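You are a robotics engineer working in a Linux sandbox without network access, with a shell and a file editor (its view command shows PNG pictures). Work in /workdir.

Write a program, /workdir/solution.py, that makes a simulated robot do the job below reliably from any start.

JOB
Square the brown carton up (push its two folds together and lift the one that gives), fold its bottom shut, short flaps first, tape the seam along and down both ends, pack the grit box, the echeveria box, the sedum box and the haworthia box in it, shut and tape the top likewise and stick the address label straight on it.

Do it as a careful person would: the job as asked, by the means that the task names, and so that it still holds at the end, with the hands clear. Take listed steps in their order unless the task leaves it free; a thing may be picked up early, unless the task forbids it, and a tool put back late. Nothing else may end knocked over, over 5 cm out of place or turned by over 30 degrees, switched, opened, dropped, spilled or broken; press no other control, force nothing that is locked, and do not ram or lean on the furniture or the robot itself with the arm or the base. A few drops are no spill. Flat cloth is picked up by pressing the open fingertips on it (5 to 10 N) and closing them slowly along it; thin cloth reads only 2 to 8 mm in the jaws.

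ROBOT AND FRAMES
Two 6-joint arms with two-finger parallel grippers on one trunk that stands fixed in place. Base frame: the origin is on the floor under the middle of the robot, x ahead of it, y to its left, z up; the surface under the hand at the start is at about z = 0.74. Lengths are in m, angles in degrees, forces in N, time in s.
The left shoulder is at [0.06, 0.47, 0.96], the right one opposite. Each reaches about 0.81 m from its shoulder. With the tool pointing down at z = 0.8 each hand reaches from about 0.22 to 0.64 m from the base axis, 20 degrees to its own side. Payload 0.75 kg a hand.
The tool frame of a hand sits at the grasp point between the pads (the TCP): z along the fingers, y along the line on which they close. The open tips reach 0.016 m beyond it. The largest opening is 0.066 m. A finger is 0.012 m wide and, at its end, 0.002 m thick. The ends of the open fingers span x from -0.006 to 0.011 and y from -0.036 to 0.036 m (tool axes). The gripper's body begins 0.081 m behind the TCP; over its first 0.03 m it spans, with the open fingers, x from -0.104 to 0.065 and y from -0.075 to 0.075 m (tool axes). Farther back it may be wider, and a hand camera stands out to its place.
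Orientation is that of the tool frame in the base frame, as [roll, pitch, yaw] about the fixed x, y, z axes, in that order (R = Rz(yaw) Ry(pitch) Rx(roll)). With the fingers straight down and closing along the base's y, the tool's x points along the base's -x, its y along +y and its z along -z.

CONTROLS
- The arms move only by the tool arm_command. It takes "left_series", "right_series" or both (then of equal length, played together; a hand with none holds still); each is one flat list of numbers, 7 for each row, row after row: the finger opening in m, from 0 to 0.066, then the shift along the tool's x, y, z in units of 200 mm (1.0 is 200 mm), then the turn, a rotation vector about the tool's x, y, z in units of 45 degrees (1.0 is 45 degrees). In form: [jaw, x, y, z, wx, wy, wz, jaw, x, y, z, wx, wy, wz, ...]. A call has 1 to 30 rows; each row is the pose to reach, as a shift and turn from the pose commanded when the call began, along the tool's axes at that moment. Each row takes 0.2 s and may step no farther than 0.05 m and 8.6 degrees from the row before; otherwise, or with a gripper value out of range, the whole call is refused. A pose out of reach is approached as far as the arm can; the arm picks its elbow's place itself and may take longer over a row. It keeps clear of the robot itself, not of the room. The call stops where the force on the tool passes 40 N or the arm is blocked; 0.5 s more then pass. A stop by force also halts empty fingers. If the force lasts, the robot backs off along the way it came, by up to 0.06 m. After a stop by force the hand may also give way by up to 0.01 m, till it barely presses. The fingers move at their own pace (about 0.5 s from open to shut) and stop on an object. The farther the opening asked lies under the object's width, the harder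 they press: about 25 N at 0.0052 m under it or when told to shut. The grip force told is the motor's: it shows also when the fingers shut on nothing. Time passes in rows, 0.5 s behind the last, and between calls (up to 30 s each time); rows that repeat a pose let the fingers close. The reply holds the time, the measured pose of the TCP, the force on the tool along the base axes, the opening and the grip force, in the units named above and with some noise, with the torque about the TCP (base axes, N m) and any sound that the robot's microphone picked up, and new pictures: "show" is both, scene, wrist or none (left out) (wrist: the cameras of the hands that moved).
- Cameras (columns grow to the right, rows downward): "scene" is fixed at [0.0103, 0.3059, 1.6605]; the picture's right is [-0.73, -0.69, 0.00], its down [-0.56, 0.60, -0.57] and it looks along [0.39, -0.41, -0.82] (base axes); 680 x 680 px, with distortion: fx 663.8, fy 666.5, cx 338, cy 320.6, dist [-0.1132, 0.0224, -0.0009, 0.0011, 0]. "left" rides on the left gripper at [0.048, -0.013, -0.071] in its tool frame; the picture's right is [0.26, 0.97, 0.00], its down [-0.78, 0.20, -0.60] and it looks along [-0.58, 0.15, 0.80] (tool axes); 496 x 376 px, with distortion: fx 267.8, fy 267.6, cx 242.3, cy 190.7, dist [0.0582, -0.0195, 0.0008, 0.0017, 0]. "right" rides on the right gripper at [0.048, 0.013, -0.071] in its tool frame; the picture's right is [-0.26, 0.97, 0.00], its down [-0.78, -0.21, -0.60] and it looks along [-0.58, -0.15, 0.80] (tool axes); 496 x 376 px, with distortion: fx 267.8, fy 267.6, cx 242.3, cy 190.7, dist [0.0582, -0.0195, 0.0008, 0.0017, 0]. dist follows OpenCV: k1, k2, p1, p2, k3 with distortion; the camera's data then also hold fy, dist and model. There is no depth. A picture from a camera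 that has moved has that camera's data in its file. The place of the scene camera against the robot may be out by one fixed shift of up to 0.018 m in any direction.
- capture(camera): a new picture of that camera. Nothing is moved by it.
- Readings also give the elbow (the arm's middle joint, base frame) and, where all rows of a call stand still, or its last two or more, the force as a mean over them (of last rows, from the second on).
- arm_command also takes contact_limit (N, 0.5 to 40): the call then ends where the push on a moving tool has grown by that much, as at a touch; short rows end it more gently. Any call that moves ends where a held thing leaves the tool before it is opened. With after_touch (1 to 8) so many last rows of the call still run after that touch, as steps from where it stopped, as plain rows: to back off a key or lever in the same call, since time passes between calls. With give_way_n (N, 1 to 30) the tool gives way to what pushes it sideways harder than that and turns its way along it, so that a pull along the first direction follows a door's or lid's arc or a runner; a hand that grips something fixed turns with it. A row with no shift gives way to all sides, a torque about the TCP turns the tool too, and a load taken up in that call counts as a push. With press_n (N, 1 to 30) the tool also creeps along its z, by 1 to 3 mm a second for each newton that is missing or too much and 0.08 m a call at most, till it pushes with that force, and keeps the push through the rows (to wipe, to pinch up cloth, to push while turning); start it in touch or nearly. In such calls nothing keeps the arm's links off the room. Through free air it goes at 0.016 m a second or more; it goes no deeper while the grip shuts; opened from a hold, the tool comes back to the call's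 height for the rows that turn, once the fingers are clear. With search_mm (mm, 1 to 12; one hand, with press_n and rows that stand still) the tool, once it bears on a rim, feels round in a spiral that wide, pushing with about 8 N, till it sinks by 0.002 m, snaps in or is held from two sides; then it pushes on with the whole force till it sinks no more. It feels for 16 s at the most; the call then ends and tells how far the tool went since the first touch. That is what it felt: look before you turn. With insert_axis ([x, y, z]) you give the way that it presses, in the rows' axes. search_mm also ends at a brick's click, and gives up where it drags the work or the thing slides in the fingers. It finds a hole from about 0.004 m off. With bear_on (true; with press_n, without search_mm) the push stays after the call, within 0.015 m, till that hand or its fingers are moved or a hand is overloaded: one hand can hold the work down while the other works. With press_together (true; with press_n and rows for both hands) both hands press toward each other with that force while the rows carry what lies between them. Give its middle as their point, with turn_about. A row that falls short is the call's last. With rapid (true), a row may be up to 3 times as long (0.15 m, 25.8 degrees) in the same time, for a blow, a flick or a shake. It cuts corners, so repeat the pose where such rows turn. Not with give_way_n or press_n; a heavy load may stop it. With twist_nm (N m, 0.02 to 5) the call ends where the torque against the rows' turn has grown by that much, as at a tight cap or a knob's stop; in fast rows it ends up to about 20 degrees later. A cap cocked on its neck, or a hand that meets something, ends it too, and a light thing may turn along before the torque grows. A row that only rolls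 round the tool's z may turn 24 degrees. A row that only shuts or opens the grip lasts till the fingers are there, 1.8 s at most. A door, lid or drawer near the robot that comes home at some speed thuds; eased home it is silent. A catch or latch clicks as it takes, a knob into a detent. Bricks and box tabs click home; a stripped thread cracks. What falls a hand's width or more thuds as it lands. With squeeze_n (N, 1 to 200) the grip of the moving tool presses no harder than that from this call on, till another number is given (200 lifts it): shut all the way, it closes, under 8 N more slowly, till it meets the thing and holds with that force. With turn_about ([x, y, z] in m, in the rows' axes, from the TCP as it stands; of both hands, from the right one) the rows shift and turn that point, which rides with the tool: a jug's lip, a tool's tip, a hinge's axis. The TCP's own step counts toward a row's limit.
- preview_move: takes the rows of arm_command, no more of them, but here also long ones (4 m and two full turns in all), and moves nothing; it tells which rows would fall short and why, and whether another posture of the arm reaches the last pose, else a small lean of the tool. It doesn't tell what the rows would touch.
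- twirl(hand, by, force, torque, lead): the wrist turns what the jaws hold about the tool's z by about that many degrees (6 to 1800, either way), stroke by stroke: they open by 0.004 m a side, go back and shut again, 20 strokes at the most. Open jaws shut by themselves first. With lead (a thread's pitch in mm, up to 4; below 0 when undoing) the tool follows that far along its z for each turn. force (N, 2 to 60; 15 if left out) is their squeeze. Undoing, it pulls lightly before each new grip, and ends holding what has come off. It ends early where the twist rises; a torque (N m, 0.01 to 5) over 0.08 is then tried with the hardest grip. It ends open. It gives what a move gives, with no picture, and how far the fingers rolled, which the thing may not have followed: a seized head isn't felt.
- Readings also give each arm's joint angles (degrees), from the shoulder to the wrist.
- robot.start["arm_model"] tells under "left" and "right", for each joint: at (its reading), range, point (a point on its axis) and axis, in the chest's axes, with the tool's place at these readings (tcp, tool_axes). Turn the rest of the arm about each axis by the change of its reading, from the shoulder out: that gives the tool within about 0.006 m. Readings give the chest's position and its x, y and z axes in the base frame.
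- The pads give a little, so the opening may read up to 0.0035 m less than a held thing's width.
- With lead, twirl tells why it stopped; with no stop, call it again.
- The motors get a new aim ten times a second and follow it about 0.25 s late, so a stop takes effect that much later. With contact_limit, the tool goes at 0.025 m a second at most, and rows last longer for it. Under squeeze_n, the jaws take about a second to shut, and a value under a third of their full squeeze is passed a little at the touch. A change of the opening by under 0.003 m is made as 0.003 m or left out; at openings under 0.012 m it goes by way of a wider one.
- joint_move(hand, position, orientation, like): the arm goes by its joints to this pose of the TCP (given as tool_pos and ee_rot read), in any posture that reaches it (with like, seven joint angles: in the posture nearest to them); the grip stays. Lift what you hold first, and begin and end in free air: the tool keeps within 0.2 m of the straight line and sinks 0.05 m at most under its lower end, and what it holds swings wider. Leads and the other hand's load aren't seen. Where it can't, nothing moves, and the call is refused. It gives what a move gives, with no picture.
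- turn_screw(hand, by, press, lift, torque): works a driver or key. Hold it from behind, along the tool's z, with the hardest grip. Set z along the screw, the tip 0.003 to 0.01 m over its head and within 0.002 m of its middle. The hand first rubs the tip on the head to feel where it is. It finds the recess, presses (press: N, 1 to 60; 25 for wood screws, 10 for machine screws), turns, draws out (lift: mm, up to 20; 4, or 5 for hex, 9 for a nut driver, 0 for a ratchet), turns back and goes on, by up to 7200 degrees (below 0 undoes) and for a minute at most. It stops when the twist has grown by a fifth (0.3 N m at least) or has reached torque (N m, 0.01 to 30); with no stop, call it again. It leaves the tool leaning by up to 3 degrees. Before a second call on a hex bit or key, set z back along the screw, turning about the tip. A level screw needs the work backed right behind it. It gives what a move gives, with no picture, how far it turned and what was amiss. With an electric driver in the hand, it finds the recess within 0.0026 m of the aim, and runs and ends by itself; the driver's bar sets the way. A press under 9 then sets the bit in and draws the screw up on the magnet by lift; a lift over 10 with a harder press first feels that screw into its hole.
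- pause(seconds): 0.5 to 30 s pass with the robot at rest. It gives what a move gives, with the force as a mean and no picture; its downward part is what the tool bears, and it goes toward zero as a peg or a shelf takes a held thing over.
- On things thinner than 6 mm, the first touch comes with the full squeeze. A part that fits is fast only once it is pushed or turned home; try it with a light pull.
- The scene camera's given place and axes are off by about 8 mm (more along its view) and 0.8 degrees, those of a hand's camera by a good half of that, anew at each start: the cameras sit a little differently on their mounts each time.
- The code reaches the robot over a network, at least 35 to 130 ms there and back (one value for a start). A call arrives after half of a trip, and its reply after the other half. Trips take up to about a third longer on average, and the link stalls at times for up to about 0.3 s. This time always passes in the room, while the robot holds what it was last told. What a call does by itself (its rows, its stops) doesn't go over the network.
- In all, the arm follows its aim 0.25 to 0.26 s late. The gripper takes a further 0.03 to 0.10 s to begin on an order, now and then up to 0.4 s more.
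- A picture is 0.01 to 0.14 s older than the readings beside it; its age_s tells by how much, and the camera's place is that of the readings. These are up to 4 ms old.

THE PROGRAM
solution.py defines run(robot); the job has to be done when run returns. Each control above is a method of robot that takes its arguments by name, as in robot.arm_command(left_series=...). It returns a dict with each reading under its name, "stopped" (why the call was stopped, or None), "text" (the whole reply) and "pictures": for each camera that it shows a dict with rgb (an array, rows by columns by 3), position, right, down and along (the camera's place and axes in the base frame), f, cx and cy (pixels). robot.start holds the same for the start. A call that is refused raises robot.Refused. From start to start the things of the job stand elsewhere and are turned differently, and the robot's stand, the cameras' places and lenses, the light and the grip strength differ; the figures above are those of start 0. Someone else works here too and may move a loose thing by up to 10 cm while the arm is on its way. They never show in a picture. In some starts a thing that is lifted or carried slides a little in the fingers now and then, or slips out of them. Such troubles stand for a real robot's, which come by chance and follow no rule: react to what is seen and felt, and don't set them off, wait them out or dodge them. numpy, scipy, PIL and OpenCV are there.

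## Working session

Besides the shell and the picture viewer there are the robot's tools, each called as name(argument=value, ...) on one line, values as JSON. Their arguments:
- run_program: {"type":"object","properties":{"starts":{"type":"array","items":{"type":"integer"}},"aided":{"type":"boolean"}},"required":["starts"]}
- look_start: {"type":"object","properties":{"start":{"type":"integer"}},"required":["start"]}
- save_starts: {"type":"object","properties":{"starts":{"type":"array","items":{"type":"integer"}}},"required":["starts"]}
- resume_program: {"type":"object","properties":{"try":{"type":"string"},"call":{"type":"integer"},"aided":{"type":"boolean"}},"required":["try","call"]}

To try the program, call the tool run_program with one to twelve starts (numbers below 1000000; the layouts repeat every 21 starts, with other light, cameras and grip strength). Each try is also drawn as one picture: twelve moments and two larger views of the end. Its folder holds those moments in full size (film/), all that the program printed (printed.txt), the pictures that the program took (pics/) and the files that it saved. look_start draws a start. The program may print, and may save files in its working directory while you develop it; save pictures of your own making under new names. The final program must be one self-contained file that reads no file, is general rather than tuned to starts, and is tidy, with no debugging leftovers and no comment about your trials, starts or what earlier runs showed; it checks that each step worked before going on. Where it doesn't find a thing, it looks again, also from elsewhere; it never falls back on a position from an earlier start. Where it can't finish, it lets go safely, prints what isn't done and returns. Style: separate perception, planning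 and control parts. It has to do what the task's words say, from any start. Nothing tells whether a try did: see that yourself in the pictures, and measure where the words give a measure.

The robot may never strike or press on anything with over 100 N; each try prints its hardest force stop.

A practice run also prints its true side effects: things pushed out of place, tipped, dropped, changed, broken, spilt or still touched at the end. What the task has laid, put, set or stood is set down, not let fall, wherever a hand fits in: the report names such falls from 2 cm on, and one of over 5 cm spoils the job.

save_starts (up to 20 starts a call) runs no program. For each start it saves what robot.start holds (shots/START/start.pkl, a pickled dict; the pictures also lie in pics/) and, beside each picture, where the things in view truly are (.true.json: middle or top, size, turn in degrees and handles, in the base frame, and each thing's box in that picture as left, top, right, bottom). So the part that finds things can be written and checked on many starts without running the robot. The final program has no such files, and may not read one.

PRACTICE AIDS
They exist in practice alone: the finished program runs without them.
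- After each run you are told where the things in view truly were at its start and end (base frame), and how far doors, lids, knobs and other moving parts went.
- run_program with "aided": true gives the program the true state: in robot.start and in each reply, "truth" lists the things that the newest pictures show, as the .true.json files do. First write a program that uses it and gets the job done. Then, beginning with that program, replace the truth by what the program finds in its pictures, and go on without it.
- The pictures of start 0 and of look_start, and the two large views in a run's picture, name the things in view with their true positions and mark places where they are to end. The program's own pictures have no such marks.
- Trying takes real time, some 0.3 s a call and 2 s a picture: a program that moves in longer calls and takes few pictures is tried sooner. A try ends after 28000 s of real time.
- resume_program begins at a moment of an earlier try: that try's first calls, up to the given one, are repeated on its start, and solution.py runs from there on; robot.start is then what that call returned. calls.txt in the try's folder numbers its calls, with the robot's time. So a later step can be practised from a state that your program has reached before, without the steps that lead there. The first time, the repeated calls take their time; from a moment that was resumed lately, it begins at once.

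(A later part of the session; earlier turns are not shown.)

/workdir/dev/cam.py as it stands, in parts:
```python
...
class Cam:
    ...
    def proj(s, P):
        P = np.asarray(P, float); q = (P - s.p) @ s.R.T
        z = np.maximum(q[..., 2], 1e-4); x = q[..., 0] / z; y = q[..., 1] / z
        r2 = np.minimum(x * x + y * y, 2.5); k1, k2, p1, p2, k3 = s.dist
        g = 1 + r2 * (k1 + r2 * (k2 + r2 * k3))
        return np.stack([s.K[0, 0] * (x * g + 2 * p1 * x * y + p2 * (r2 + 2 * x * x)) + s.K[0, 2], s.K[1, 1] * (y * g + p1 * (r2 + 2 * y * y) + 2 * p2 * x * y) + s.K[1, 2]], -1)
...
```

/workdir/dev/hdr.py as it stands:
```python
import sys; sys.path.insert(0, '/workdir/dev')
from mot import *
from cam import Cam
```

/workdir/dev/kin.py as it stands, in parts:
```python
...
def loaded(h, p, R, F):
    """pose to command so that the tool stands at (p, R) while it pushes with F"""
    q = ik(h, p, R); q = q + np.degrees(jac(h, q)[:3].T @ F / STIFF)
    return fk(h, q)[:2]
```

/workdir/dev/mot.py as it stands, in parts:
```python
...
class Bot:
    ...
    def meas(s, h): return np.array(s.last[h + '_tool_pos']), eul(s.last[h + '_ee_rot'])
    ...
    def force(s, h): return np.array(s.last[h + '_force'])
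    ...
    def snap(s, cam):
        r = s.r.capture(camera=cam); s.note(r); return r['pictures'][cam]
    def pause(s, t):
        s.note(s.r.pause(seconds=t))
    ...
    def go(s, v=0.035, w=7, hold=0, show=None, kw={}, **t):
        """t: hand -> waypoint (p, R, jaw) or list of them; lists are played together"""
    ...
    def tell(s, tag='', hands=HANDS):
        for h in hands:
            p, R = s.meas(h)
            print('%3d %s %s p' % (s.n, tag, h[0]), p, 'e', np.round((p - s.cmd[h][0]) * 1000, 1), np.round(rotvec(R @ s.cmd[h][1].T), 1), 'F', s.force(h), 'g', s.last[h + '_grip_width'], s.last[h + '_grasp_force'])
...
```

```bash
cd /workdir; cut -c1-170 runs/007*/printed.txt | head -60
```

```text
21 21
5  L [-121.   -1.   -2.] [-1.9  1.   2.1] R [271.   1.   5.] [-4.5 -2.5 10.6] [0.408, -0.067, 0.742] 0 2.0
6 4 L [-109.   -1.    4.] [-3.9  8.3  3.6] R [258.   2.   5.] [-3.9 -8.   4.4] [0.408, -0.063, 0.742] 0 2.0
7 12 L [-81. -13.  14.] [-2.5  2.6  1.3] R [221.  -4.   7.] [-2.4 -1.6  1.5] [0.405, -0.027, 0.742] 0 2.0
8 20 L [-61. -23.  25.] [-1.1  1.6 -0.3] R [196. -10.  10.] [-1.5 -0.4 -1. ] [0.405, 0.0, 0.742] 0 2.0
9 26 L [-44. -32.  34.] [-1.   2.9  0.5] R [179. -13.  14.] [-2.5 -1.4  0. ] [0.406, 0.016, 0.742] 0 2.0
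10 32 L [-32. -42.  41.] [-0.5  1.3 -1.2] R [159. -17.  18.] [-2.6 -2.  -0.1] [0.402, 0.036, 0.742] 0 2.0
21 14
13  L [-118.    1.    5.] [-3.1  2.9  9.9] R [273.  -2.   3.] [-4.7 -4.6  6.8] [0.415, 0.107, 0.742] 0 2.0
14 4 L [-104.    2.    5.] [-2.3  4.8  5.6] R [247.  -3.   6.] [-3.5 -2.4  1.1] [0.416, 0.094, 0.742] 0 2.0
15 12 L [-80.  -9.  10.] [-3.6  3.4  1.3] R [225.  -7.  13.] [-2.8 -1.9  1.2] [0.414, 0.089, 0.742] 0 2.0
16 20 L [-54. -16.  18.] [-2.8  3.2  1.7] R [202. -12.  20.] [-1.8 -1.7  1.2] [0.413, 0.095, 0.742] 0 2.0
17 26 L [-38. -23.  23.] [0.5 1.7 0.5] R [184. -17.  26.] [-2.5 -2.8 -0.3] [0.413, 0.095, 0.742] 0 2.0
18 32 L [-22. -31.  28.] [-0.4  1.7  0.2] R [168. -23.  31.] [-0.6 -1.  -1.7] [0.413, 0.095, 0.742] 0 2.0
14 14
21  L [-117.    1.    4.] [-6.1  0.5 10.2] R [270.   0.   4.] [-1.4 -1.5  1.7] [0.419, 0.112, 0.742] 0 2.0
22 4 L [-116.    5.    4.] [-1.9 11.1  8. ] R [262.   2.   4.] [ -8.9 -17.   11.8] [0.422, 0.113, 0.743] 0 2.0
23 12 L [-65.  -6.   6.] [-1.   0.9  1.3] R [232.  -3.  15.] [-0.8 -2.5 -1.6] [0.43, 0.139, 0.742] 0 2.0
24 20 L [-35. -15.   9.] [-2.5  1.4  1.7] R [213.  -6.  24.] [-0.7 -2.  -2.9] [0.43, 0.139, 0.742] 0 2.0
25 26 L [-12. -21.  12.] [-3.7  2.9  0.9] R [198.  -8.  32.] [ 0.6 -0.6 -2.7] [0.43, 0.139, 0.742] 0 2.0
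26 32 L [ 11. -27.  16.] [0.3 0.9 1.3] R [184.  -9.  43.] [ 0.9 -0.2 -2.6] [0.43, 0.139, 0.742] 0 2.0
28 14
29  L [-113.   10.   19.] [-6.1 -1.5 21.3] R [278.   1.   1.] [-2.7 -3.4  1.5] [0.455, 0.182, 0.742] 0 2.0
30 4 L [-97.   9.  11.] [1.3 0.9 9.9] R [253.   1.   9.] [-3.4 -5.8  0.6] [0.459, 0.197, 0.742] 0 2.0
31 12 L [-61.   2.   6.] [ 0.9 -0.1  1.4] R [233.  -4.  20.] [-0.7 -1.7  0.3] [0.464, 0.21, 0.742] 0 2.0
32 20 L [-26.   0.  10.] [0.8 0.1 1.4] R [217.  -9.  30.] [-1.6 -2.3 -1.5] [0.464, 0.21, 0.742] 0 2.0
33 26 L [-2. -5. 11.] [ 0.8 -0.5  0.4] R [202. -13.  40.] [-0.8 -2.  -2.1] [0.464, 0.21, 0.742] 0 2.0
34 32 L [ 23. -10.  15.] [0.  0.4 0.8] R [190. -18.  49.] [-0.7 -1.3 -2.5] [0.464, 0.21, 0.742] 0 2.0
28 28
37  L [-120.    7.   20.] [-9.9  1.7 24.8] R [274.   4.   2.] [-1.3 -2.9  1.9] [0.496, 0.266, 0.742] 0 2.0
38 4 L [-91.  10.   7.] [ 2.5 -1.3  6.7] R [254.   2.   8.] [-4.6 -6.4  2.1] [0.5, 0.278, 0.742] 0 2.0
39 12 L [-62.  12.   6.] [0.8 2.6 7.1] R [240.   1.  20.] [-3.9 -7.2  0.7] [0.507, 0.29, 0.746] 2 2.1
40 20 L [-56.  16.  13.] [ 3.  11.6 13.9] R [238.  -1.  21.] [ -9.1 -18.    1.1] [0.507, 0.291, 0.746] 2 2.3
41 26 L [-27.  25.  27.] [ 4.3 11.  20.1] R [230.  -4.  29.] [-12.4 -20.3  -0.4] [0.514, 0.297, 0.749] 4 2.1
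   call 42 {'heard': 'thud'}
42 32 L [-7. 29. 34.] [ 2.5 13.3 23.5] R [221.  -9.  37.] [-12.4 -20.7  -2. ] [0.517, 0.304, 0.751] 5 2.0
   call 45 {'heard': 'thud'}
14 28
45  L [-120.    2.   -3.] [ 0.  -0.5  1.6] R [277.   3.   0.] [-3.6 -6.7  2.6] [0.521, 0.317, 0.742] 0 2.0
46 4 L [-118.    0.   -4.] [12.8  7.6  2.3] R [260.   2.   4.] [ -8.2 -14.5   6. ] [0.52, 0.317, 0.742] 0 2.0
47 12 L [-119.    0.   -2.] [19.3 18.8 -1.2] R [259.   0.   3.] [-19.4 -30.8   4.7] [0.52, 0.317, 0.743] 0 2.0
   call 48 {'stopped': 'stopped in row 5 (left hand): the arm was blocked; the commanded pose is now the measured one'}
48 20 L [-119.   -1.   -2.] [-4.   0.5  1.3] R [261.  -2.   2.] [-1.9 -3.   0.6] [0.519, 0.317, 0.743] 1 2.0
   call 50 {'stopped': 'stopped in row 3 (left hand): the arm was blocked; the commanded pose is now the measured one'}
50 26 L [-120.   -4.   -1.] [-5.9 -0.5  0.9] R [260.  -6.   3.] [-1.  -3.   0.6] [0.517, 0.318, 0.743] 1 2.0
   call 51 {'stopped': 'stopped in row 19 (left hand): the arm was blocked; the commanded pose is now the measured one'}
51 32 L [-119.   -7.   -1.] [-4.6 -0.1  0.3] R [260.  -8.   2.] [-2.2 -2.8  0.9] [0.516, 0.319, 0.743] 1 2.0
```

```bash
cd /workdir; cat dev/hdr.py > solution.py; cat >> solution.py <<'EOF'
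def run(robot):
    b = Bot(robot)
    c = b.truth['brown carton']; C = vec(*c['centre'][:2], 0.74); A = Rz(c['yaw'])
    W = lambda x, y, z: C + A @ vec(x, y, z)
    ya = c['yaw']
    off = lambda R: -R @ vec(0, 0, 0.016)
    RL = aim(ya, 35, -90); RR = aim(ya + 180, 8, 90)
    b.go(left=(W(-0.125, 0, 0.12), RL, 0.0), right=(W(0.28, 0, 0.15), RR, 0.0))
    b.go(left=(W(-0.122, 0, 0.02) + off(RL), RL, 0.0), right=(W(0.275, 0, 0.02) + off(RR), RR, 0.0), hold=2); b.tell('above')
    b.go(left=(W(-0.122, 0, -0.03) + off(RL), RL, 0.0), v=0.005, kw=dict(contact_limit=6)); b.tell('contact', ['left'])
    b.go(right=(W(0.275, 0, -0.03) + off(RR), RR, 0.0), v=0.005, kw=dict(contact_limit=6)); b.tell('contact', ['right'])
    b.pause(1); b.tell('rest')
    b.go(right=(None, None, None), hold=8, kw=dict(press_n=8)); b.tell('press', ['right']); print(b.last['text'][-600:])
    b.pause(1); b.tell('rest', ['right'])
    b.go(right=(None, None, None), hold=3); b.tell('still', ['right'])
    b.go(right=(b.cmd['right'][0] + vec(0, 0, 0.03), None, None), hold=3); b.tell('up', ['right'])
    b.go(right=(b.cmd['right'][0] - vec(0, 0, 0.02), None, None), hold=3); b.tell('down', ['right'])
    b.go(right=(None, None, None), hold=8, kw=dict(press_n=8, bear_on=True)); b.tell('bear', ['right'])
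    b.pause(1); b.tell('rest', ['right'])
    b.go(right=(b.cmd['right'][0] + vec(0, 0, 0.03), None, None), hold=3); b.tell('up', ['right'])
EOF
```

```text
(no output)
```

run_program(starts=[13], aided=true)

```text
start 13: the program ran to its end; ended at 23 s after 13 calls; force stops 0; side effects: post sedum is still touched; picture: runs/008_start13/film.png
truly, at the start (base frame, m): brown carton middle [0.43, -0.155, 0.742], turned -90.0 degrees; grit box middle [0.615, -0.047, 0.756], turned 151.0 degrees; brown carton inside top [0.388, -0.155, 0.818], turned -90.0 degrees; echeveria box middle [0.28, 0.183, 0.76], turned 100.0 degrees; sedum box middle [0.469, 0.041, 0.76], turned 115.0 degrees; haworthia box middle [0.427, 0.211, 0.76], turned -160.0 degrees; address label middle [0.578, 0.07, 0.815], turned -90.0 degrees; brown carton left bottom flap middle [0.348, -0.12, 0.748], turned to 0.0 degrees (shut 90.0, open 0.0); brown carton front bottom flap middle [0.344, -0.155, 0.742], turned to 0.0 degrees (shut 90.0, open 0.0); brown carton left wall middle [0.43, -0.12, 0.748], turned to 2.0 degrees (shut 90.0, open 0.0); brown carton left top flap middle [0.512, -0.12, 0.748], turned to 0.0 degrees (shut 90.0, open 0.0); brown carton back bottom flap middle [0.344, -0.305, 0.751], turned to 0.0 degrees (shut 90.0, open 0.0); brown carton front top flap middle [0.516, -0.155, 0.742], turned to 0.0 degrees (shut 90.0, open 0.0); brown carton back wall middle [0.43, -0.305, 0.751], turned to 178.0 degrees (shut 90.0, open 0.0); brown carton right bottom flap middle [0.347, -0.34, 0.744], turned to -0.0 degrees (shut 90.0, open 0.0); brown carton right wall middle [0.43, -0.34, 0.744], turned to 2.0 degrees (shut 90.0, open 0.0)
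truly, at the end (base frame, m): brown carton middle [0.43, -0.155, 0.742], turned -90.0 degrees; grit box middle [0.615, -0.047, 0.756], turned 151.0 degrees; brown carton inside top [0.388, -0.155, 0.818], turned -90.0 degrees; echeveria box middle [0.28, 0.183, 0.76], turned 100.0 degrees; sedum box middle [0.47, 0.04, 0.76], turned 115.0 degrees; haworthia box middle [0.427, 0.211, 0.76], turned -160.0 degrees; address label middle [0.578, 0.07, 0.815], turned -90.0 degrees; brown carton left wall middle [0.43, -0.12, 0.748], turned to 2.0 degrees (shut 90.0, open 0.0); brown carton right wall middle [0.43, -0.34, 0.744], turned to 2.0 degrees (shut 90.0, open 0.0); brown carton left bottom flap middle [0.348, -0.12, 0.748], turned to 0.0 degrees (shut 90.0, open 0.0); brown carton right bottom flap middle [0.347, -0.34, 0.744], turned to -0.0 degrees (shut 90.0, open 0.0); brown carton back wall middle [0.43, -0.305, 0.751], turned to 178.0 degrees (shut 90.0, open 0.0); brown carton right top flap middle [0.512, -0.34, 0.744], turned to -0.0 degrees (shut 90.0, open 0.0); brown carton left top flap middle [0.512, -0.12, 0.748], turned to 0.0 degrees (shut 90.0, open 0.0); red tape gun middle [0.469, -0.556, 0.769], turned 10.0 degrees; brown carton front bottom flap middle [0.344, -0.155, 0.742], turned to 0.0 degrees (shut 90.0, open 0.0)
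truly, parts that move: brown carton left bottom flap turns from 90 (shut) to 0 (open) degrees: 0 at the start, 0 to 0 on the way, 0 at the end; brown carton front bottom flap turns from 90 (shut) to 0 (open) degrees: 0 at the start, 0 to 0 on the way, 0 at the end; brown carton left wall turns from 90 (shut) to 0 (open) degrees: 2 at the start, 2 to 2 on the way, 2 at the end; brown carton left top flap turns from 90 (shut) to 0 (open) degrees: 0 at the start, 0 to 0 on the way, 0 at the end; brown carton back bottom flap turns from 90 (shut) to 0 (open) degrees: 0 at the start, 0 to 0 on the way, 0 at the end; brown carton front top flap turns from 90 (shut) to 0 (open) degrees: 0 at the start, 0 to 0 on the way, 0 at the end; brown carton back wall turns from 90 (shut) to 0 (open) degrees: 178 at the start, 178 to 178 on the way, 178 at the end; brown carton right bottom flap turns from 90 (shut) to 0 (open) degrees: -0 at the start, -0 to -0 on the way, -0 at the end
  2 above l p [ 0.429  -0.0283  0.7793] e [-1.  -4.5  6.2] [-0.3 -0.1 -0.4] F [ 0.3 -2.   2.3] g 0.0 18.4
  2 above r p [ 0.433 -0.43   0.779] e [3.  2.2 3.2] [ 1.  -0.6 -0.4] F [0.5 0.1 2. ] g 0.0 19.4
   call 3 {'stopped': "stopped in row 5 (left hand): the force on the tool changed by as much as was asked; the commanded pose now lies on the row's line, as far along as the tool got"}
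  3 contact l p [ 0.4276 -0.0267  0.7617] e [0. 0. 0.] [0. 0. 0.] F [-1.2  1.3  3.2] g 0.0 18.3
   call 4 {'stopped': "stopped in row 7 (right hand): the force on the tool changed by as much as was asked; the commanded pose now lies on the row's line, as far along as the tool got"}
  4 contact r p [ 0.4337 -0.43    0.7574] e [0. 0. 0.] [0. 0. 0.] F [-0.1  1.4  2.2] g 0.0 19.9
  5 rest l p [ 0.4277 -0.0269  0.7622] e [ 0.1 -0.2  0.5] [ 0.  -0.  -0.1] F [ 1.5 -0.5  0.6] g 0.0 17.5
  5 rest r p [ 0.4337 -0.43    0.7575] e [0.  0.  0.1] [0. 0. 0.] F [ 1.7 -0.2 -0.4] g 0.0 19.6
  6 press r p [ 0.4338 -0.4301  0.7573] e [ 0.1 -0.1 -0.1] [-0.1  0.  -0. ] F [-3.2 -0.6  5.9] g 0.0 19.7
int angles: [46.0, 54.3, 0.0, 68.0, 40.2, 38.6, 17.7]
left_elbow: [0.2531, 0.2701, 1.087]
right_tool_pos: [0.4338, -0.4301, 0.7573]
right_ee_rot: [171.0, 0.6, 179.6]
right_force: [-3.2, -0.6, 5.9]
right_mean force: [-3.09, -1.0, 9.63]
right_moment: [-0.03, 0.02, 0.02]
right_grip_width: 0.0
right_grasp_force: 19.7
right_joint angles: [1.3, 28.2, 0.0, 115.6, 15.3, 36.4, -10.8]
right_elbow: [0.2538, -0.466, 1.1961]
right joints allow a turn about the tool's z of: [180.0, -160.0]
chest position: [-0.0001, 0.0001, 0.9601]
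chest axes: [[1.0, 0.0, 0.0001], [0.0, 1.0, -0.0001], [-0.0001, 0.0001, 1.0]]
  7 rest r p [ 0.4338 -0.43    0.7573] e [ 0.1  0.  -0.1] [-0.1  0.  -0. ] F [-1.8 -0.7  6.5] g 0.0 19.5
  8 still r p [ 0.4338 -0.43    0.7573] e [ 0.1  0.  -0.1] [-0.1  0.  -0. ] F [-1.4 -1.1  6.2] g 0.0 20.1
  9 up r p [ 0.4307 -0.4303  0.7798] e [-3.  -0.3 -7.6] [-0.1  0.7  0.2] F [ 3.5 -0.2 -3. ] g 0.0 19.7
 10 down r p [ 0.434  -0.4307  0.7686] e [ 0.3 -0.7  1.2] [-0.1 -0.3 -0.2] F [-0.1  0.5  1.7] g 0.0 19.6
 11 bear r p [ 0.4341 -0.4305  0.7573] e [  0.4  -0.5 -10.1] [-0.1 -0.3 -0.3] F [-1.5 -0.7  8.6] g 0.0 19.7
 12 rest r p [ 0.4341 -0.4305  0.7573] e [  0.4  -0.5 -10.1] [-0.1 -0.3 -0.3] F [-2.5 -1.9 11. ] g 0.0 19.7
 13 up r p [ 0.43   -0.4302  0.7775] e [ -3.7  -0.2 -19.9] [-0.1  0.8 -0.1] F [ 3.  -0.6 -2.3] g 0.0 19.9
```

```bash
cd /workdir; cat dev/hdr.py > solution.py; cat >> solution.py <<'EOF'
def run(robot):
    b = Bot(robot, ('008_start13', 5))
    c = b.truth['brown carton']; C = vec(*c['centre'][:2], 0.74); A = Rz(c['yaw'])
    def st(tag):
        t = b.truth; print(b.n, tag, 'L', (b.meas('left')[0] - pl) @ A * 1000 // 1, b.force('left'), 'R', (b.meas('right')[0] - pr) @ A * 1000 // 1, b.force('right'), t['brown carton']['centre'], t['brown carton']['tilt'], t['left wall']['now'])
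    pl, RL = b.meas('left'); pr, RR = b.meas('right')
    # right slides in, pushing the carton against the left fingertip
    b.go(left=(*loaded('left', pl, RL, vec(0, 0, -6)), 0), right=(pr + A @ vec(-0.032, 0, 0.0), RR, 0), v=0.005, hold=2); st('in')
    pl, RL = b.meas('left'); pr, _ = b.meas('right'); b.snap('scene')
    for F, dz in ((8, 0.002), (14, 0.004), (14, 0.01), (20, 0.01), (20, 0.016), (26, 0.016), (26, 0.024), (26, 0.034)):
        b.go(left=(*loaded('left', pl, RL, A @ vec(F * 0.8, 0, -6)), 0), right=(*loaded('right', pr + vec(0, 0, dz), RR, A @ vec(-F, 0, 0)), 0), v=0.005, hold=5); st((F, dz))
        if b.truth['left wall']['now'] > 6 or (b.meas('left')[0] - pl) @ A[:, 0] > 0.02: break
    b.snap('scene')
EOF
```

```text
(no output)
```

resume_program(try="008_start13", call=5, aided=true)

```text
start 13: the program ran to its end; ended at 24 s after 8 calls; force stops 0; side effects: plant carton is still touched; plant carton left is still touched; plant carton back is still touched; post sedum is still touched; picture: runs/009_start13/film.png
truly, at the start (base frame, m): brown carton middle [0.43, -0.155, 0.742], turned -90.0 degrees; grit box middle [0.615, -0.047, 0.756], turned 151.0 degrees; brown carton inside top [0.388, -0.155, 0.818], turned -90.0 degrees; echeveria box middle [0.28, 0.183, 0.76], turned 100.0 degrees; sedum box middle [0.469, 0.041, 0.76], turned 115.0 degrees; haworthia box middle [0.427, 0.211, 0.76], turned -160.0 degrees; address label middle [0.578, 0.07, 0.815], turned -90.0 degrees; brown carton left bottom flap middle [0.348, -0.12, 0.748], turned to 0.0 degrees (shut 90.0, open 0.0); brown carton front bottom flap middle [0.344, -0.155, 0.742], turned to 0.0 degrees (shut 90.0, open 0.0); brown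 carton left wall middle [0.43, -0.12, 0.748], turned to 2.0 degrees (shut 90.0, open 0.0); brown carton left top flap middle [0.512, -0.12, 0.748], turned to 0.0 degrees (shut 90.0, open 0.0); brown carton back bottom flap middle [0.344, -0.305, 0.751], turned to 0.0 degrees (shut 90.0, open 0.0); brown carton front top flap middle [0.516, -0.155, 0.742], turned to 0.0 degrees (shut 90.0, open 0.0); brown carton back wall middle [0.43, -0.305, 0.751], turned to 178.0 degrees (shut 90.0, open 0.0); brown carton right bottom flap middle [0.347, -0.34, 0.744], turned to -0.0 degrees (shut 90.0, open 0.0); brown carton right wall middle [0.43, -0.34, 0.744], turned to 2.0 degrees (shut 90.0, open 0.0)
truly, at the end (base frame, m): brown carton middle [0.432, -0.139, 0.743], turned -90.0 degrees; grit box middle [0.615, -0.047, 0.756], turned 151.0 degrees; brown carton inside top [0.39, -0.14, 0.819], turned -90.0 degrees; echeveria box middle [0.28, 0.183, 0.76], turned 100.0 degrees; sedum box middle [0.473, 0.046, 0.764], turned 115.0 degrees; haworthia box middle [0.427, 0.211, 0.76], turned -160.0 degrees; address label middle [0.578, 0.07, 0.815], turned -90.0 degrees; brown carton right wall middle [0.431, -0.324, 0.751], turned to 7.3 degrees (shut 90.0, open 0.0); brown carton left wall middle [0.432, -0.104, 0.756], turned to 7.3 degrees (shut 90.0, open 0.0); brown carton left bottom flap middle [0.35, -0.103, 0.756], turned to 0.0 degrees (shut 90.0, open 0.0); brown carton back wall middle [0.431, -0.288, 0.765], turned to 172.7 degrees (shut 90.0, open 0.0); brown carton right bottom flap middle [0.349, -0.324, 0.751], turned to -0.0 degrees (shut 90.0, open 0.0); brown carton left top flap middle [0.515, -0.104, 0.756], turned to 0.0 degrees (shut 90.0,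 open 0.0); brown carton back top flap middle [0.518, -0.289, 0.764], turned to 0.0 degrees (shut 90.0, open 0.0); brown carton front bottom flap middle [0.346, -0.139, 0.743], turned to 0.0 degrees (shut 90.0, open 0.0); brown carton back bottom flap middle [0.345, -0.288, 0.765], turned to 0.0 degrees (shut 90.0, open 0.0)
truly, parts that move: brown carton left bottom flap turns from 90 (shut) to 0 (open) degrees: 0 at the start, 0 to 0 on the way, 0 at the end; brown carton front bottom flap turns from 90 (shut) to 0 (open) degrees: 0 at the start, 0 to 0 on the way, 0 at the end; brown carton left wall turns from 90 (shut) to 0 (open) degrees: 2 at the start, 2 to 7.3 on the way, 7.3 at the end; brown carton left top flap turns from 90 (shut) to 0 (open) degrees: 0 at the start, 0 to 0 on the way, 0 at the end; brown carton back bottom flap turns from 90 (shut) to 0 (open) degrees: 0 at the start, 0 to 0 on the way, 0 at the end; brown carton front top flap turns from 90 (shut) to 0 (open) degrees: 0 at the start, 0 to 0.4 on the way, 0.4 at the end; brown carton back wall turns from 90 (shut) to 0 (open) degrees: 178 at the start, 172.7 to 178 on the way, 172.7 at the end; brown carton right bottom flap turns from 90 (shut) to 0 (open) degrees: -0 at the start, -0 to -0 on the way, -0 at the end
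6 in L [-5. -3. -4.] [-0.5  1.4 10.9] R [-19.  -1.   0.] [-5.5 -6.5  4.5] [0.428, -0.144, 0.742] 0 2.0
8 (8, 0.002) L [-2.  0. -1.] [ 1.3  7.5 11.1] R [-2.  1.  0.] [  3.1 -11.   -1.2] [0.429, -0.142, 0.742] 0 2.0
9 (14, 0.004) L [-3.  1.  0.] [-1.9 18.8 10.1] R [-3.  1.  1.] [  2.5 -20.3  -1.3] [0.43, -0.141, 0.742] 0 2.4
10 (14, 0.01) L [-4.  2.  0.] [-1.  17.  10.4] R [-4.  0.  5.] [  3.  -18.7  -2.8] [0.43, -0.141, 0.742] 0 4.2
11 (20, 0.01) L [-5.  4.  1.] [-4.6 28.  12.2] R [-5.  0.  6.] [ -0.5 -28.1  -0.6] [0.431, -0.14, 0.743] 0 4.6
12 (20, 0.016) L [-5.  5.  1.] [-3.9 26.7 10.1] R [-6.  1. 13.] [  0.7 -27.    0.3] [0.432, -0.139, 0.743] 0 7.3
```

```bash
cd /workdir; cat dev/hdr.py > solution.py; cat >> solution.py <<'EOF'
def run(robot):
    b = Bot(robot, ('009_start13', 12))
    c = b.truth['brown carton']; C = vec(*c['centre'][:2], 0.74); A = Rz(c['yaw'])
    W = lambda x, y, z: C + A @ vec(x, y, z)
    def st(tag):
        t = b.truth; print(b.n, tag, 'L', b.force('left'), 'R', (b.meas('right')[0] - off(RR) - C) @ A * 1000 // 1, b.force('right'), t['brown carton']['centre'], t['brown carton']['tilt'], t['left wall']['now'])
    pl, RL = b.meas('left'); pr, RR = b.meas('right')
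    off = lambda R: -R @ vec(0, 0, 0.016)
    st('')
    for a, F, lean in ((15, 12, 8), (25, 6, 10), (40, 2, 15), (55, 0, 25), (70, 0, 35), (85, 0, 45), (95, 0, 50), (70, 0, 50), (50, 0, 50)):
        RR = aim(c['yaw'] + 180, lean, 90); r = 0.146
        b.go(left=(*loaded('left', pl, RL, A @ vec(F * 0.8, 0, -6)), 0), right=(*loaded('right', W(0.115 + r * math.cos(math.radians(a)), 0, r * math.sin(math.radians(a)) - 0.003) + off(RR), RR, A @ vec(-F, 0, 0)), 0), v=0.008, w=3, hold=3, show='scene' if a in (40, 95, 50) else None); st(a)
    b.pause(5); st('')
EOF
```

```text
(no output)
```

resume_program(try="009_start13", call=12, aided=true)

```text
start 13: the program ran to its end; ended at 49 s after 10 calls; force stops 0; side effects: plant carton right is still touched; plant carton left is still touched; post sedum is still touched; picture: runs/010_start13/film.png
truly, at the start (base frame, m): brown carton middle [0.43, -0.155, 0.742], turned -90.0 degrees; grit box middle [0.615, -0.047, 0.756], turned 151.0 degrees; brown carton inside top [0.388, -0.155, 0.818], turned -90.0 degrees; echeveria box middle [0.28, 0.183, 0.76], turned 100.0 degrees; sedum box middle [0.469, 0.041, 0.76], turned 115.0 degrees; haworthia box middle [0.427, 0.211, 0.76], turned -160.0 degrees; address label middle [0.578, 0.07, 0.815], turned -90.0 degrees; brown carton left bottom flap middle [0.348, -0.12, 0.748], turned to 0.0 degrees (shut 90.0, open 0.0); brown carton front bottom flap middle [0.344, -0.155, 0.742], turned to 0.0 degrees (shut 90.0, open 0.0); brown carton left wall middle [0.43, -0.12, 0.748], turned to 2.0 degrees (shut 90.0, open 0.0); brown carton left top flap middle [0.512, -0.12, 0.748], turned to 0.0 degrees (shut 90.0, open 0.0); brown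 carton back bottom flap middle [0.344, -0.305, 0.751], turned to 0.0 degrees (shut 90.0, open 0.0); brown carton front top flap middle [0.516, -0.155, 0.742], turned to 0.0 degrees (shut 90.0, open 0.0); brown carton back wall middle [0.43, -0.305, 0.751], turned to 178.0 degrees (shut 90.0, open 0.0); brown carton right bottom flap middle [0.347, -0.34, 0.744], turned to -0.0 degrees (shut 90.0, open 0.0); brown carton right wall middle [0.43, -0.34, 0.744], turned to 2.0 degrees (shut 90.0, open 0.0)
truly, at the end (base frame, m): brown carton middle [0.431, -0.134, 0.754], turned -91.0 degrees; grit box middle [0.615, -0.047, 0.756], turned 151.0 degrees; brown carton inside top [0.389, -0.125, 0.83], turned -91.0 degrees; echeveria box middle [0.28, 0.183, 0.76], turned 100.0 degrees; sedum box middle [0.476, 0.049, 0.771], turned 116.0 degrees; haworthia box middle [0.427, 0.211, 0.76], turned -160.0 degrees; address label middle [0.578, 0.07, 0.815], turned -90.0 degrees; brown carton right wall middle [0.428, -0.298, 0.819], turned to 38.7 degrees (shut 90.0, open 0.0); brown carton left wall middle [0.432, -0.076, 0.798], turned to 38.7 degrees (shut 90.0, open 0.0); brown carton right bottom flap middle [0.346, -0.296, 0.819], turned to -0.0 degrees (shut 90.0, open 0.0); brown carton left bottom flap middle [0.349, -0.075, 0.798], turned to 0.0 degrees (shut 90.0, open 0.0); brown carton right top flap middle [0.511, -0.299, 0.819], turned to 0.2 degrees (shut 90.0, open 0.0); brown carton back wall middle [0.429, -0.24, 0.864], turned to 141.3 degrees (shut 90.0, open 0.0); brown carton left top flap middle [0.514, -0.078, 0.798], turned to 0.0 degrees (shut 90.0, open 0.0); brown carton back bottom flap middle [0.343, -0.238, 0.864], turned to 0.0 degrees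 (shut 90.0, open 0.0); brown carton front bottom flap middle [0.344, -0.133, 0.754], turned to 0.1 degrees (shut 90.0, open 0.0)
truly, parts that move: brown carton left bottom flap turns from 90 (shut) to 0 (open) degrees: 0 at the start, 0 to 0 on the way, 0 at the end; brown carton front bottom flap turns from 90 (shut) to 0 (open) degrees: 0 at the start, 0 to 0.1 on the way, 0.1 at the end; brown carton left wall turns from 90 (shut) to 0 (open) degrees: 2 at the start, 2 to 65.6 on the way, 38.7 at the end; brown carton left top flap turns from 90 (shut) to 0 (open) degrees: 0 at the start, 0 to 0 on the way, 0 at the end; brown carton back bottom flap turns from 90 (shut) to 0 (open) degrees: 0 at the start, 0 to 0 on the way, 0 at the end; brown carton front top flap turns from 90 (shut) to 0 (open) degrees: 0 at the start, 0 to 0 on the way, 0 at the end; brown carton back wall turns from 90 (shut) to 0 (open) degrees: 178 at the start, 114.4 to 178 on the way, 141.3 at the end; brown carton right bottom flap turns from 90 (shut) to 0 (open) degrees: -0 at the start, -0 to -0 on the way, -0 at the end
12  L [-3.6 26.4 10.3] R [264.   2.  15.] [  0.6 -27.6  -0.5] [0.432, -0.139, 0.743] 0 7.3
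13 15 L [ 0.6 12.8 12.6] R [260.  -1.  29.] [ -1.6 -18.9  -0.4] [0.432, -0.138, 0.743] 0 13.1
14 25 L [-1.1  7.2 10.3] R [250.  -2.  53.] [ 2.5 -9.1 -0.6] [0.431, -0.137, 0.742] 0 22.5
15 40 L [ 0.6  2.5 11.4] R [233.  -3.  83.] [ 1.3 -4.5 -2.4] [0.43, -0.137, 0.742] 0 35.0
16 55 L [ 0.7  0.7 11.4] R [210.  -1. 111.] [-0.2 -6.9  2.3] [0.43, -0.135, 0.742] 0 47.9
17 70 L [-0.3  0.3 10.1] R [173.   2. 134.] [-2.1 -2.7  3.6] [0.43, -0.136, 0.742] 0 65.6
18 85 L [0.2 1.6 9.9] R [132.   3. 144.] [ 0.8 -1.8  2.4] [0.431, -0.133, 0.768] 14 60.2
19 95 L [-0.2  1.1 10.1] R [108.   4. 144.] [-0.8 -3.7  3.6] [0.431, -0.127, 0.787] 24 50.0
20 70 L [0.2 1.5 9.6] R [163.   1. 136.] [0. 1. 1.] [0.43, -0.131, 0.774] 17 38.7
21 50 L [-0.3  1.4  9.1] R [207.   1. 110.] [-0.3 -0.3  2. ] [0.431, -0.134, 0.754] 6 38.7
22  L [-0.2  1.8  9.7] R [207.   1. 109.] [-0.1  0.6  0.7] [0.431, -0.134, 0.754] 6 38.7
```

```bash
cd /workdir; cat dev/hdr.py > solution.py; cat >> solution.py <<'EOF'
def run(robot):
    b = Bot(robot)
    b.go(right=(vec(0.33, -0.5, 0.98), aim(0, 0), 0.066), show='wrist')
    g = b.truth['red tape gun']; print(g)
    C = vec(*g['centre']); A = Rz(g['yaw'])
    c = Cam(b.snap('scene')); 
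    import cv2
    X, Y = np.meshgrid(np.arange(-0.2, 0.2, 0.0004), np.arange(0.1, -0.1, -0.0004))
    out = []
    for cam in (c, Cam(b.snap('right'))):
      for z in (0.012, 0.026):
        uv = cam.proj(C + np.stack([X, Y, X * 0 + z], -1) @ A.T).astype(np.float32)
        im = cv2.remap(cam.rgb, uv[..., 0], uv[..., 1], cv2.INTER_CUBIC)
        for k in range(0, 1000, 125): cv2.line(im, (k, 0), (k, 500), (255, 255, 0))
        for k in range(0, 500, 125): cv2.line(im, (0, k), (1000, k), (255, 255, 0))
        out.append(im)
    cv2.imwrite('/workdir/tmp/a.png', np.vstack([np.hstack(out[:2]), np.hstack(out[2:])])[..., ::-1])
EOF
```

```text
(no output)
```

run_program(starts=[13], aided=true)

```text
start 13: the program ran to its end; ended at 3 s after 3 calls; force stops 0; side effects: none; picture: runs/011_start13/film.png
truly, at the start (base frame, m): brown carton middle [0.43, -0.155, 0.742], turned -90.0 degrees; grit box middle [0.615, -0.047, 0.756], turned 151.0 degrees; brown carton inside top [0.388, -0.155, 0.818], turned -90.0 degrees; echeveria box middle [0.28, 0.183, 0.76], turned 100.0 degrees; sedum box middle [0.469, 0.041, 0.76], turned 115.0 degrees; haworthia box middle [0.427, 0.211, 0.76], turned -160.0 degrees; address label middle [0.578, 0.07, 0.815], turned -90.0 degrees; brown carton left bottom flap middle [0.348, -0.12, 0.748], turned to 0.0 degrees (shut 90.0, open 0.0); brown carton front bottom flap middle [0.344, -0.155, 0.742], turned to 0.0 degrees (shut 90.0, open 0.0); brown carton left wall middle [0.43, -0.12, 0.748], turned to 2.0 degrees (shut 90.0, open 0.0); brown carton left top flap middle [0.512, -0.12, 0.748], turned to 0.0 degrees (shut 90.0, open 0.0); brown carton back bottom flap middle [0.344, -0.305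, 0.751], turned to 0.0 degrees (shut 90.0, open 0.0); brown carton front top flap middle [0.516, -0.155, 0.742], turned to 0.0 degrees (shut 90.0, open 0.0); brown carton back wall middle [0.43, -0.305, 0.751], turned to 178.0 degrees (shut 90.0, open 0.0); brown carton right bottom flap middle [0.347, -0.34, 0.744], turned to -0.0 degrees (shut 90.0, open 0.0); brown carton right wall middle [0.43, -0.34, 0.744], turned to 2.0 degrees (shut 90.0, open 0.0)
truly, at the end (base frame, m): brown carton middle [0.43, -0.155, 0.742], turned -90.0 degrees; grit box middle [0.615, -0.047, 0.756], turned 151.0 degrees; brown carton inside top [0.388, -0.155, 0.818], turned -90.0 degrees; echeveria box middle [0.28, 0.183, 0.76], turned 100.0 degrees; sedum box middle [0.469, 0.041, 0.76], turned 115.0 degrees; haworthia box middle [0.427, 0.211, 0.76], turned -160.0 degrees; address label middle [0.578, 0.07, 0.815], turned -90.0 degrees; red tape gun middle [0.469, -0.556, 0.769], turned 10.0 degrees; brown carton right bottom flap middle [0.347, -0.34, 0.744], turned to -0.0 degrees (shut 90.0, open 0.0); brown carton back bottom flap middle [0.344, -0.305, 0.751], turned to 0.0 degrees (shut 90.0, open 0.0); brown carton right wall middle [0.43, -0.34, 0.744], turned to 2.0 degrees (shut 90.0, open 0.0); brown carton back wall middle [0.43, -0.305, 0.751], turned to 178.0 degrees (shut 90.0, open 0.0); brown carton right top flap middle [0.512, -0.34, 0.744], turned to -0.0 degrees (shut 90.0, open 0.0); brown carton left bottom flap middle [0.348, -0.12, 0.748], turned to 0.0 degrees (shut 90.0, open 0.0); brown carton back top flap middle [0.516, -0.305, 0.751], turned to 0.0 degrees (shut 90.0, open 0.0); brown carton left wall middle [0.43, -0.12, 0.748], turned to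 2.0 degrees (shut 90.0, open 0.0)
truly, parts that move: brown carton left bottom flap turns from 90 (shut) to 0 (open) degrees: 0 at the start, 0 to 0 on the way, 0 at the end; brown carton front bottom flap turns from 90 (shut) to 0 (open) degrees: 0 at the start, 0 to 0 on the way, 0 at the end; brown carton left wall turns from 90 (shut) to 0 (open) degrees: 2 at the start, 2 to 2 on the way, 2 at the end; brown carton left top flap turns from 90 (shut) to 0 (open) degrees: 0 at the start, 0 to 0 on the way, 0 at the end; brown carton back bottom flap turns from 90 (shut) to 0 (open) degrees: 0 at the start, 0 to 0 on the way, 0 at the end; brown carton front top flap turns from 90 (shut) to 0 (open) degrees: 0 at the start, 0 to 0 on the way, 0 at the end; brown carton back wall turns from 90 (shut) to 0 (open) degrees: 178 at the start, 178 to 178 on the way, 178 at the end; brown carton right bottom flap turns from 90 (shut) to 0 (open) degrees: -0 at the start, -0 to -0 on the way, -0 at the end
{'name': 'red tape gun', 'centre': [0.469, -0.556, 0.769], 'size': [0.307, 0.125, 0.058], 'yaw': 10.0, 'tilt': 0, 'foot_top_z': [0.74, 0.798], 'handles': [[0.38, -0.589, 0.769]]}
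```

View /workdir/tmp/a.png

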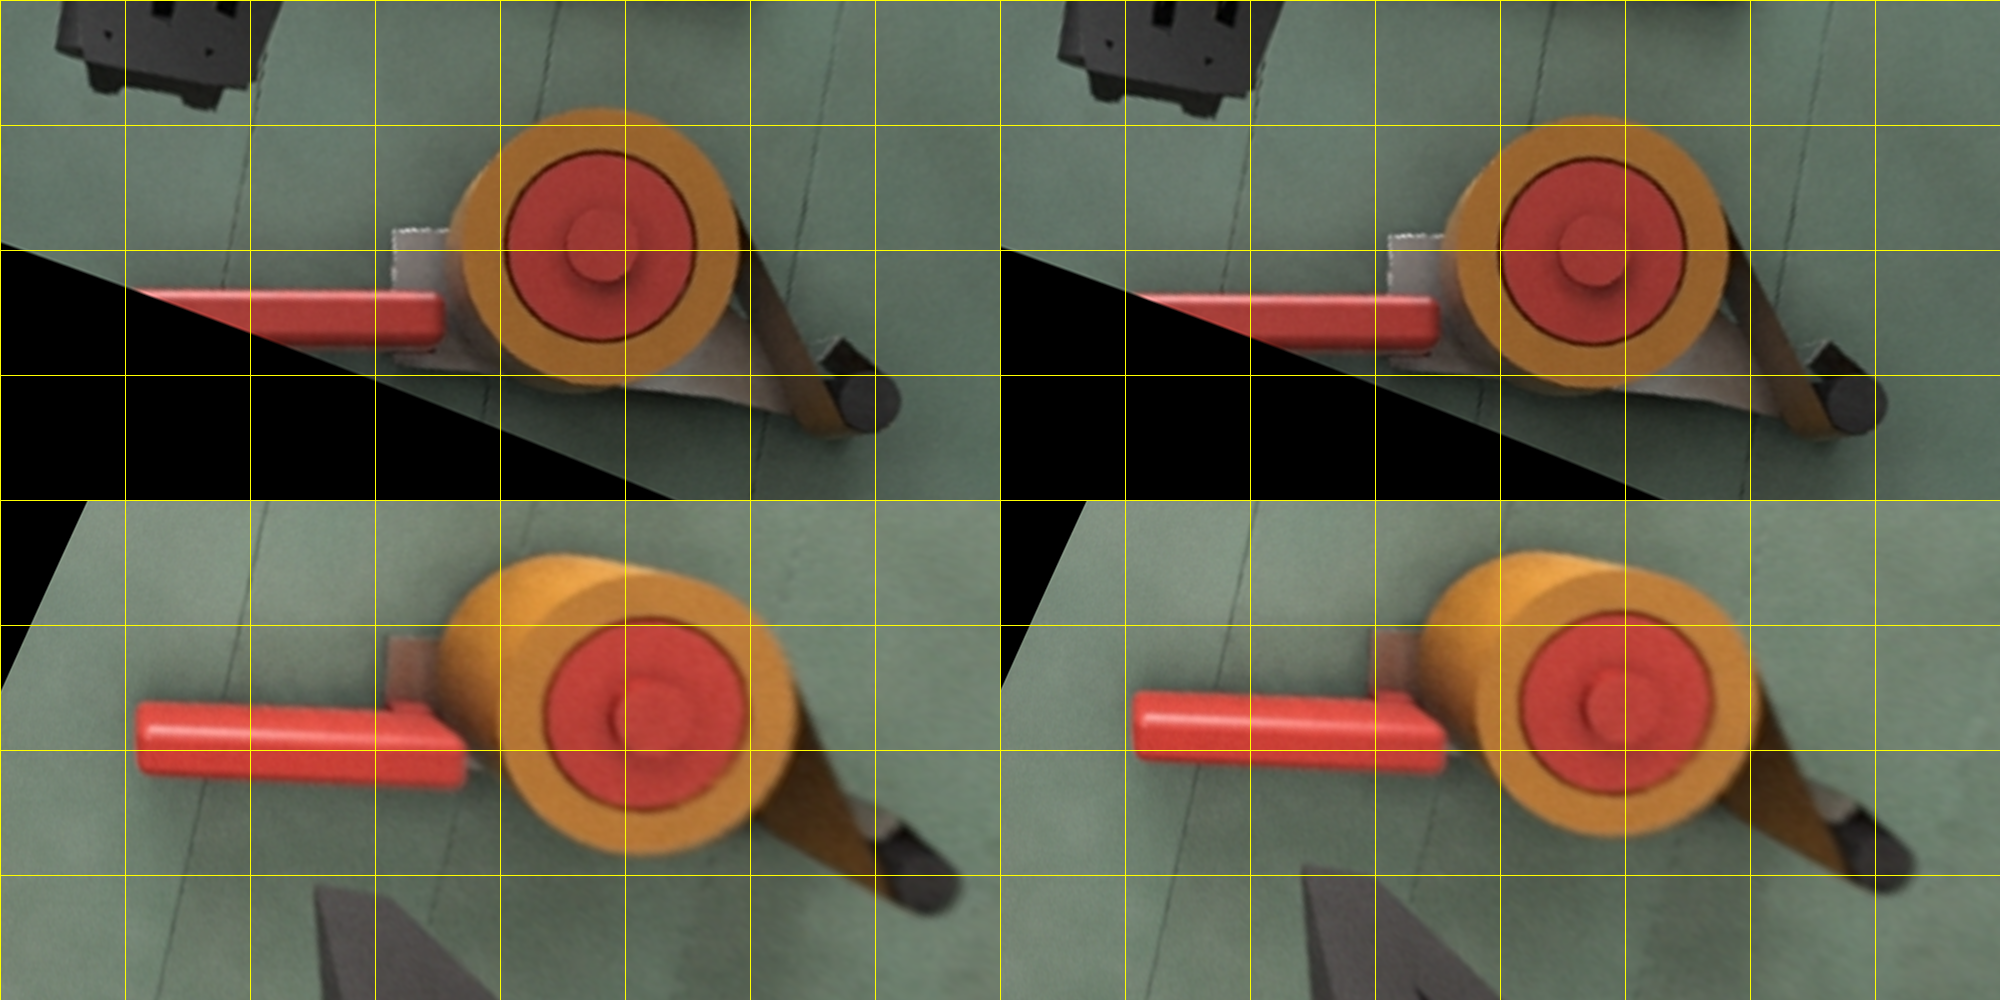

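```bash
cd /workdir; cat dev/hdr.py > solution.py; cat >> solution.py <<'EOF'
def run(robot):
    b = Bot(robot)
    b.go(right=(vec(0.33, -0.5, 0.98), aim(0, 0), 0.066), show='both')
    def st(tag):
        g = b.truth['red tape gun']; p, R = b.meas('right')
        print(b.n, tag, 'gun in tool', np.round((g['centre'] - p) @ R * 1000), 'handle', np.round((g['handles'][0] - p) @ R * 1000), 'tilt', g['tilt'], 'z', g['centre'][2], 'e', np.round((p - b.cmd['right'][0]) * 1000), b.force('right'), b.last['right_moment'], b.last['right_grip_width'], b.last['right_grasp_force'])
    for t, gx, dz in ((0, -0.05, -0.008), (40, -0.045, -0.006), (62, -0.045, 0.0)):
        g = b.truth['red tape gun']; C = vec(*g['centre']); A = Rz(g['yaw'])
        R = aim(g['yaw'], t); P = C + A @ vec(gx, -0.017, dz)
        print(t, ik('right', P, R))
        b.go(right=[(P + vec(0, 0, 0.08), R, 0.05), (P, R, 0.05)], hold=2)
        b.go(right=(P, R, 0.0), hold=5); st('shut')
        b.go(right=(P + vec(0, 0, 0.04), R, 0.0), v=0.01, hold=3); st('up')
        b.go(right=(P + vec(0, 0, 0.10), R, 0.0), v=0.02, hold=3, show='both'); st('up')
        b.pause(5); st('wait')
        b.go(right=(P + vec(0, 0, 0.0), R, 0.0), v=0.01, hold=3); st('down')
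        b.go(right=(P, R, 0.05), hold=4)
        b.go(right=(P + vec(0, 0, 0.08), R, 0.05), show='wrist')
EOF
```

```text
(no output)
```

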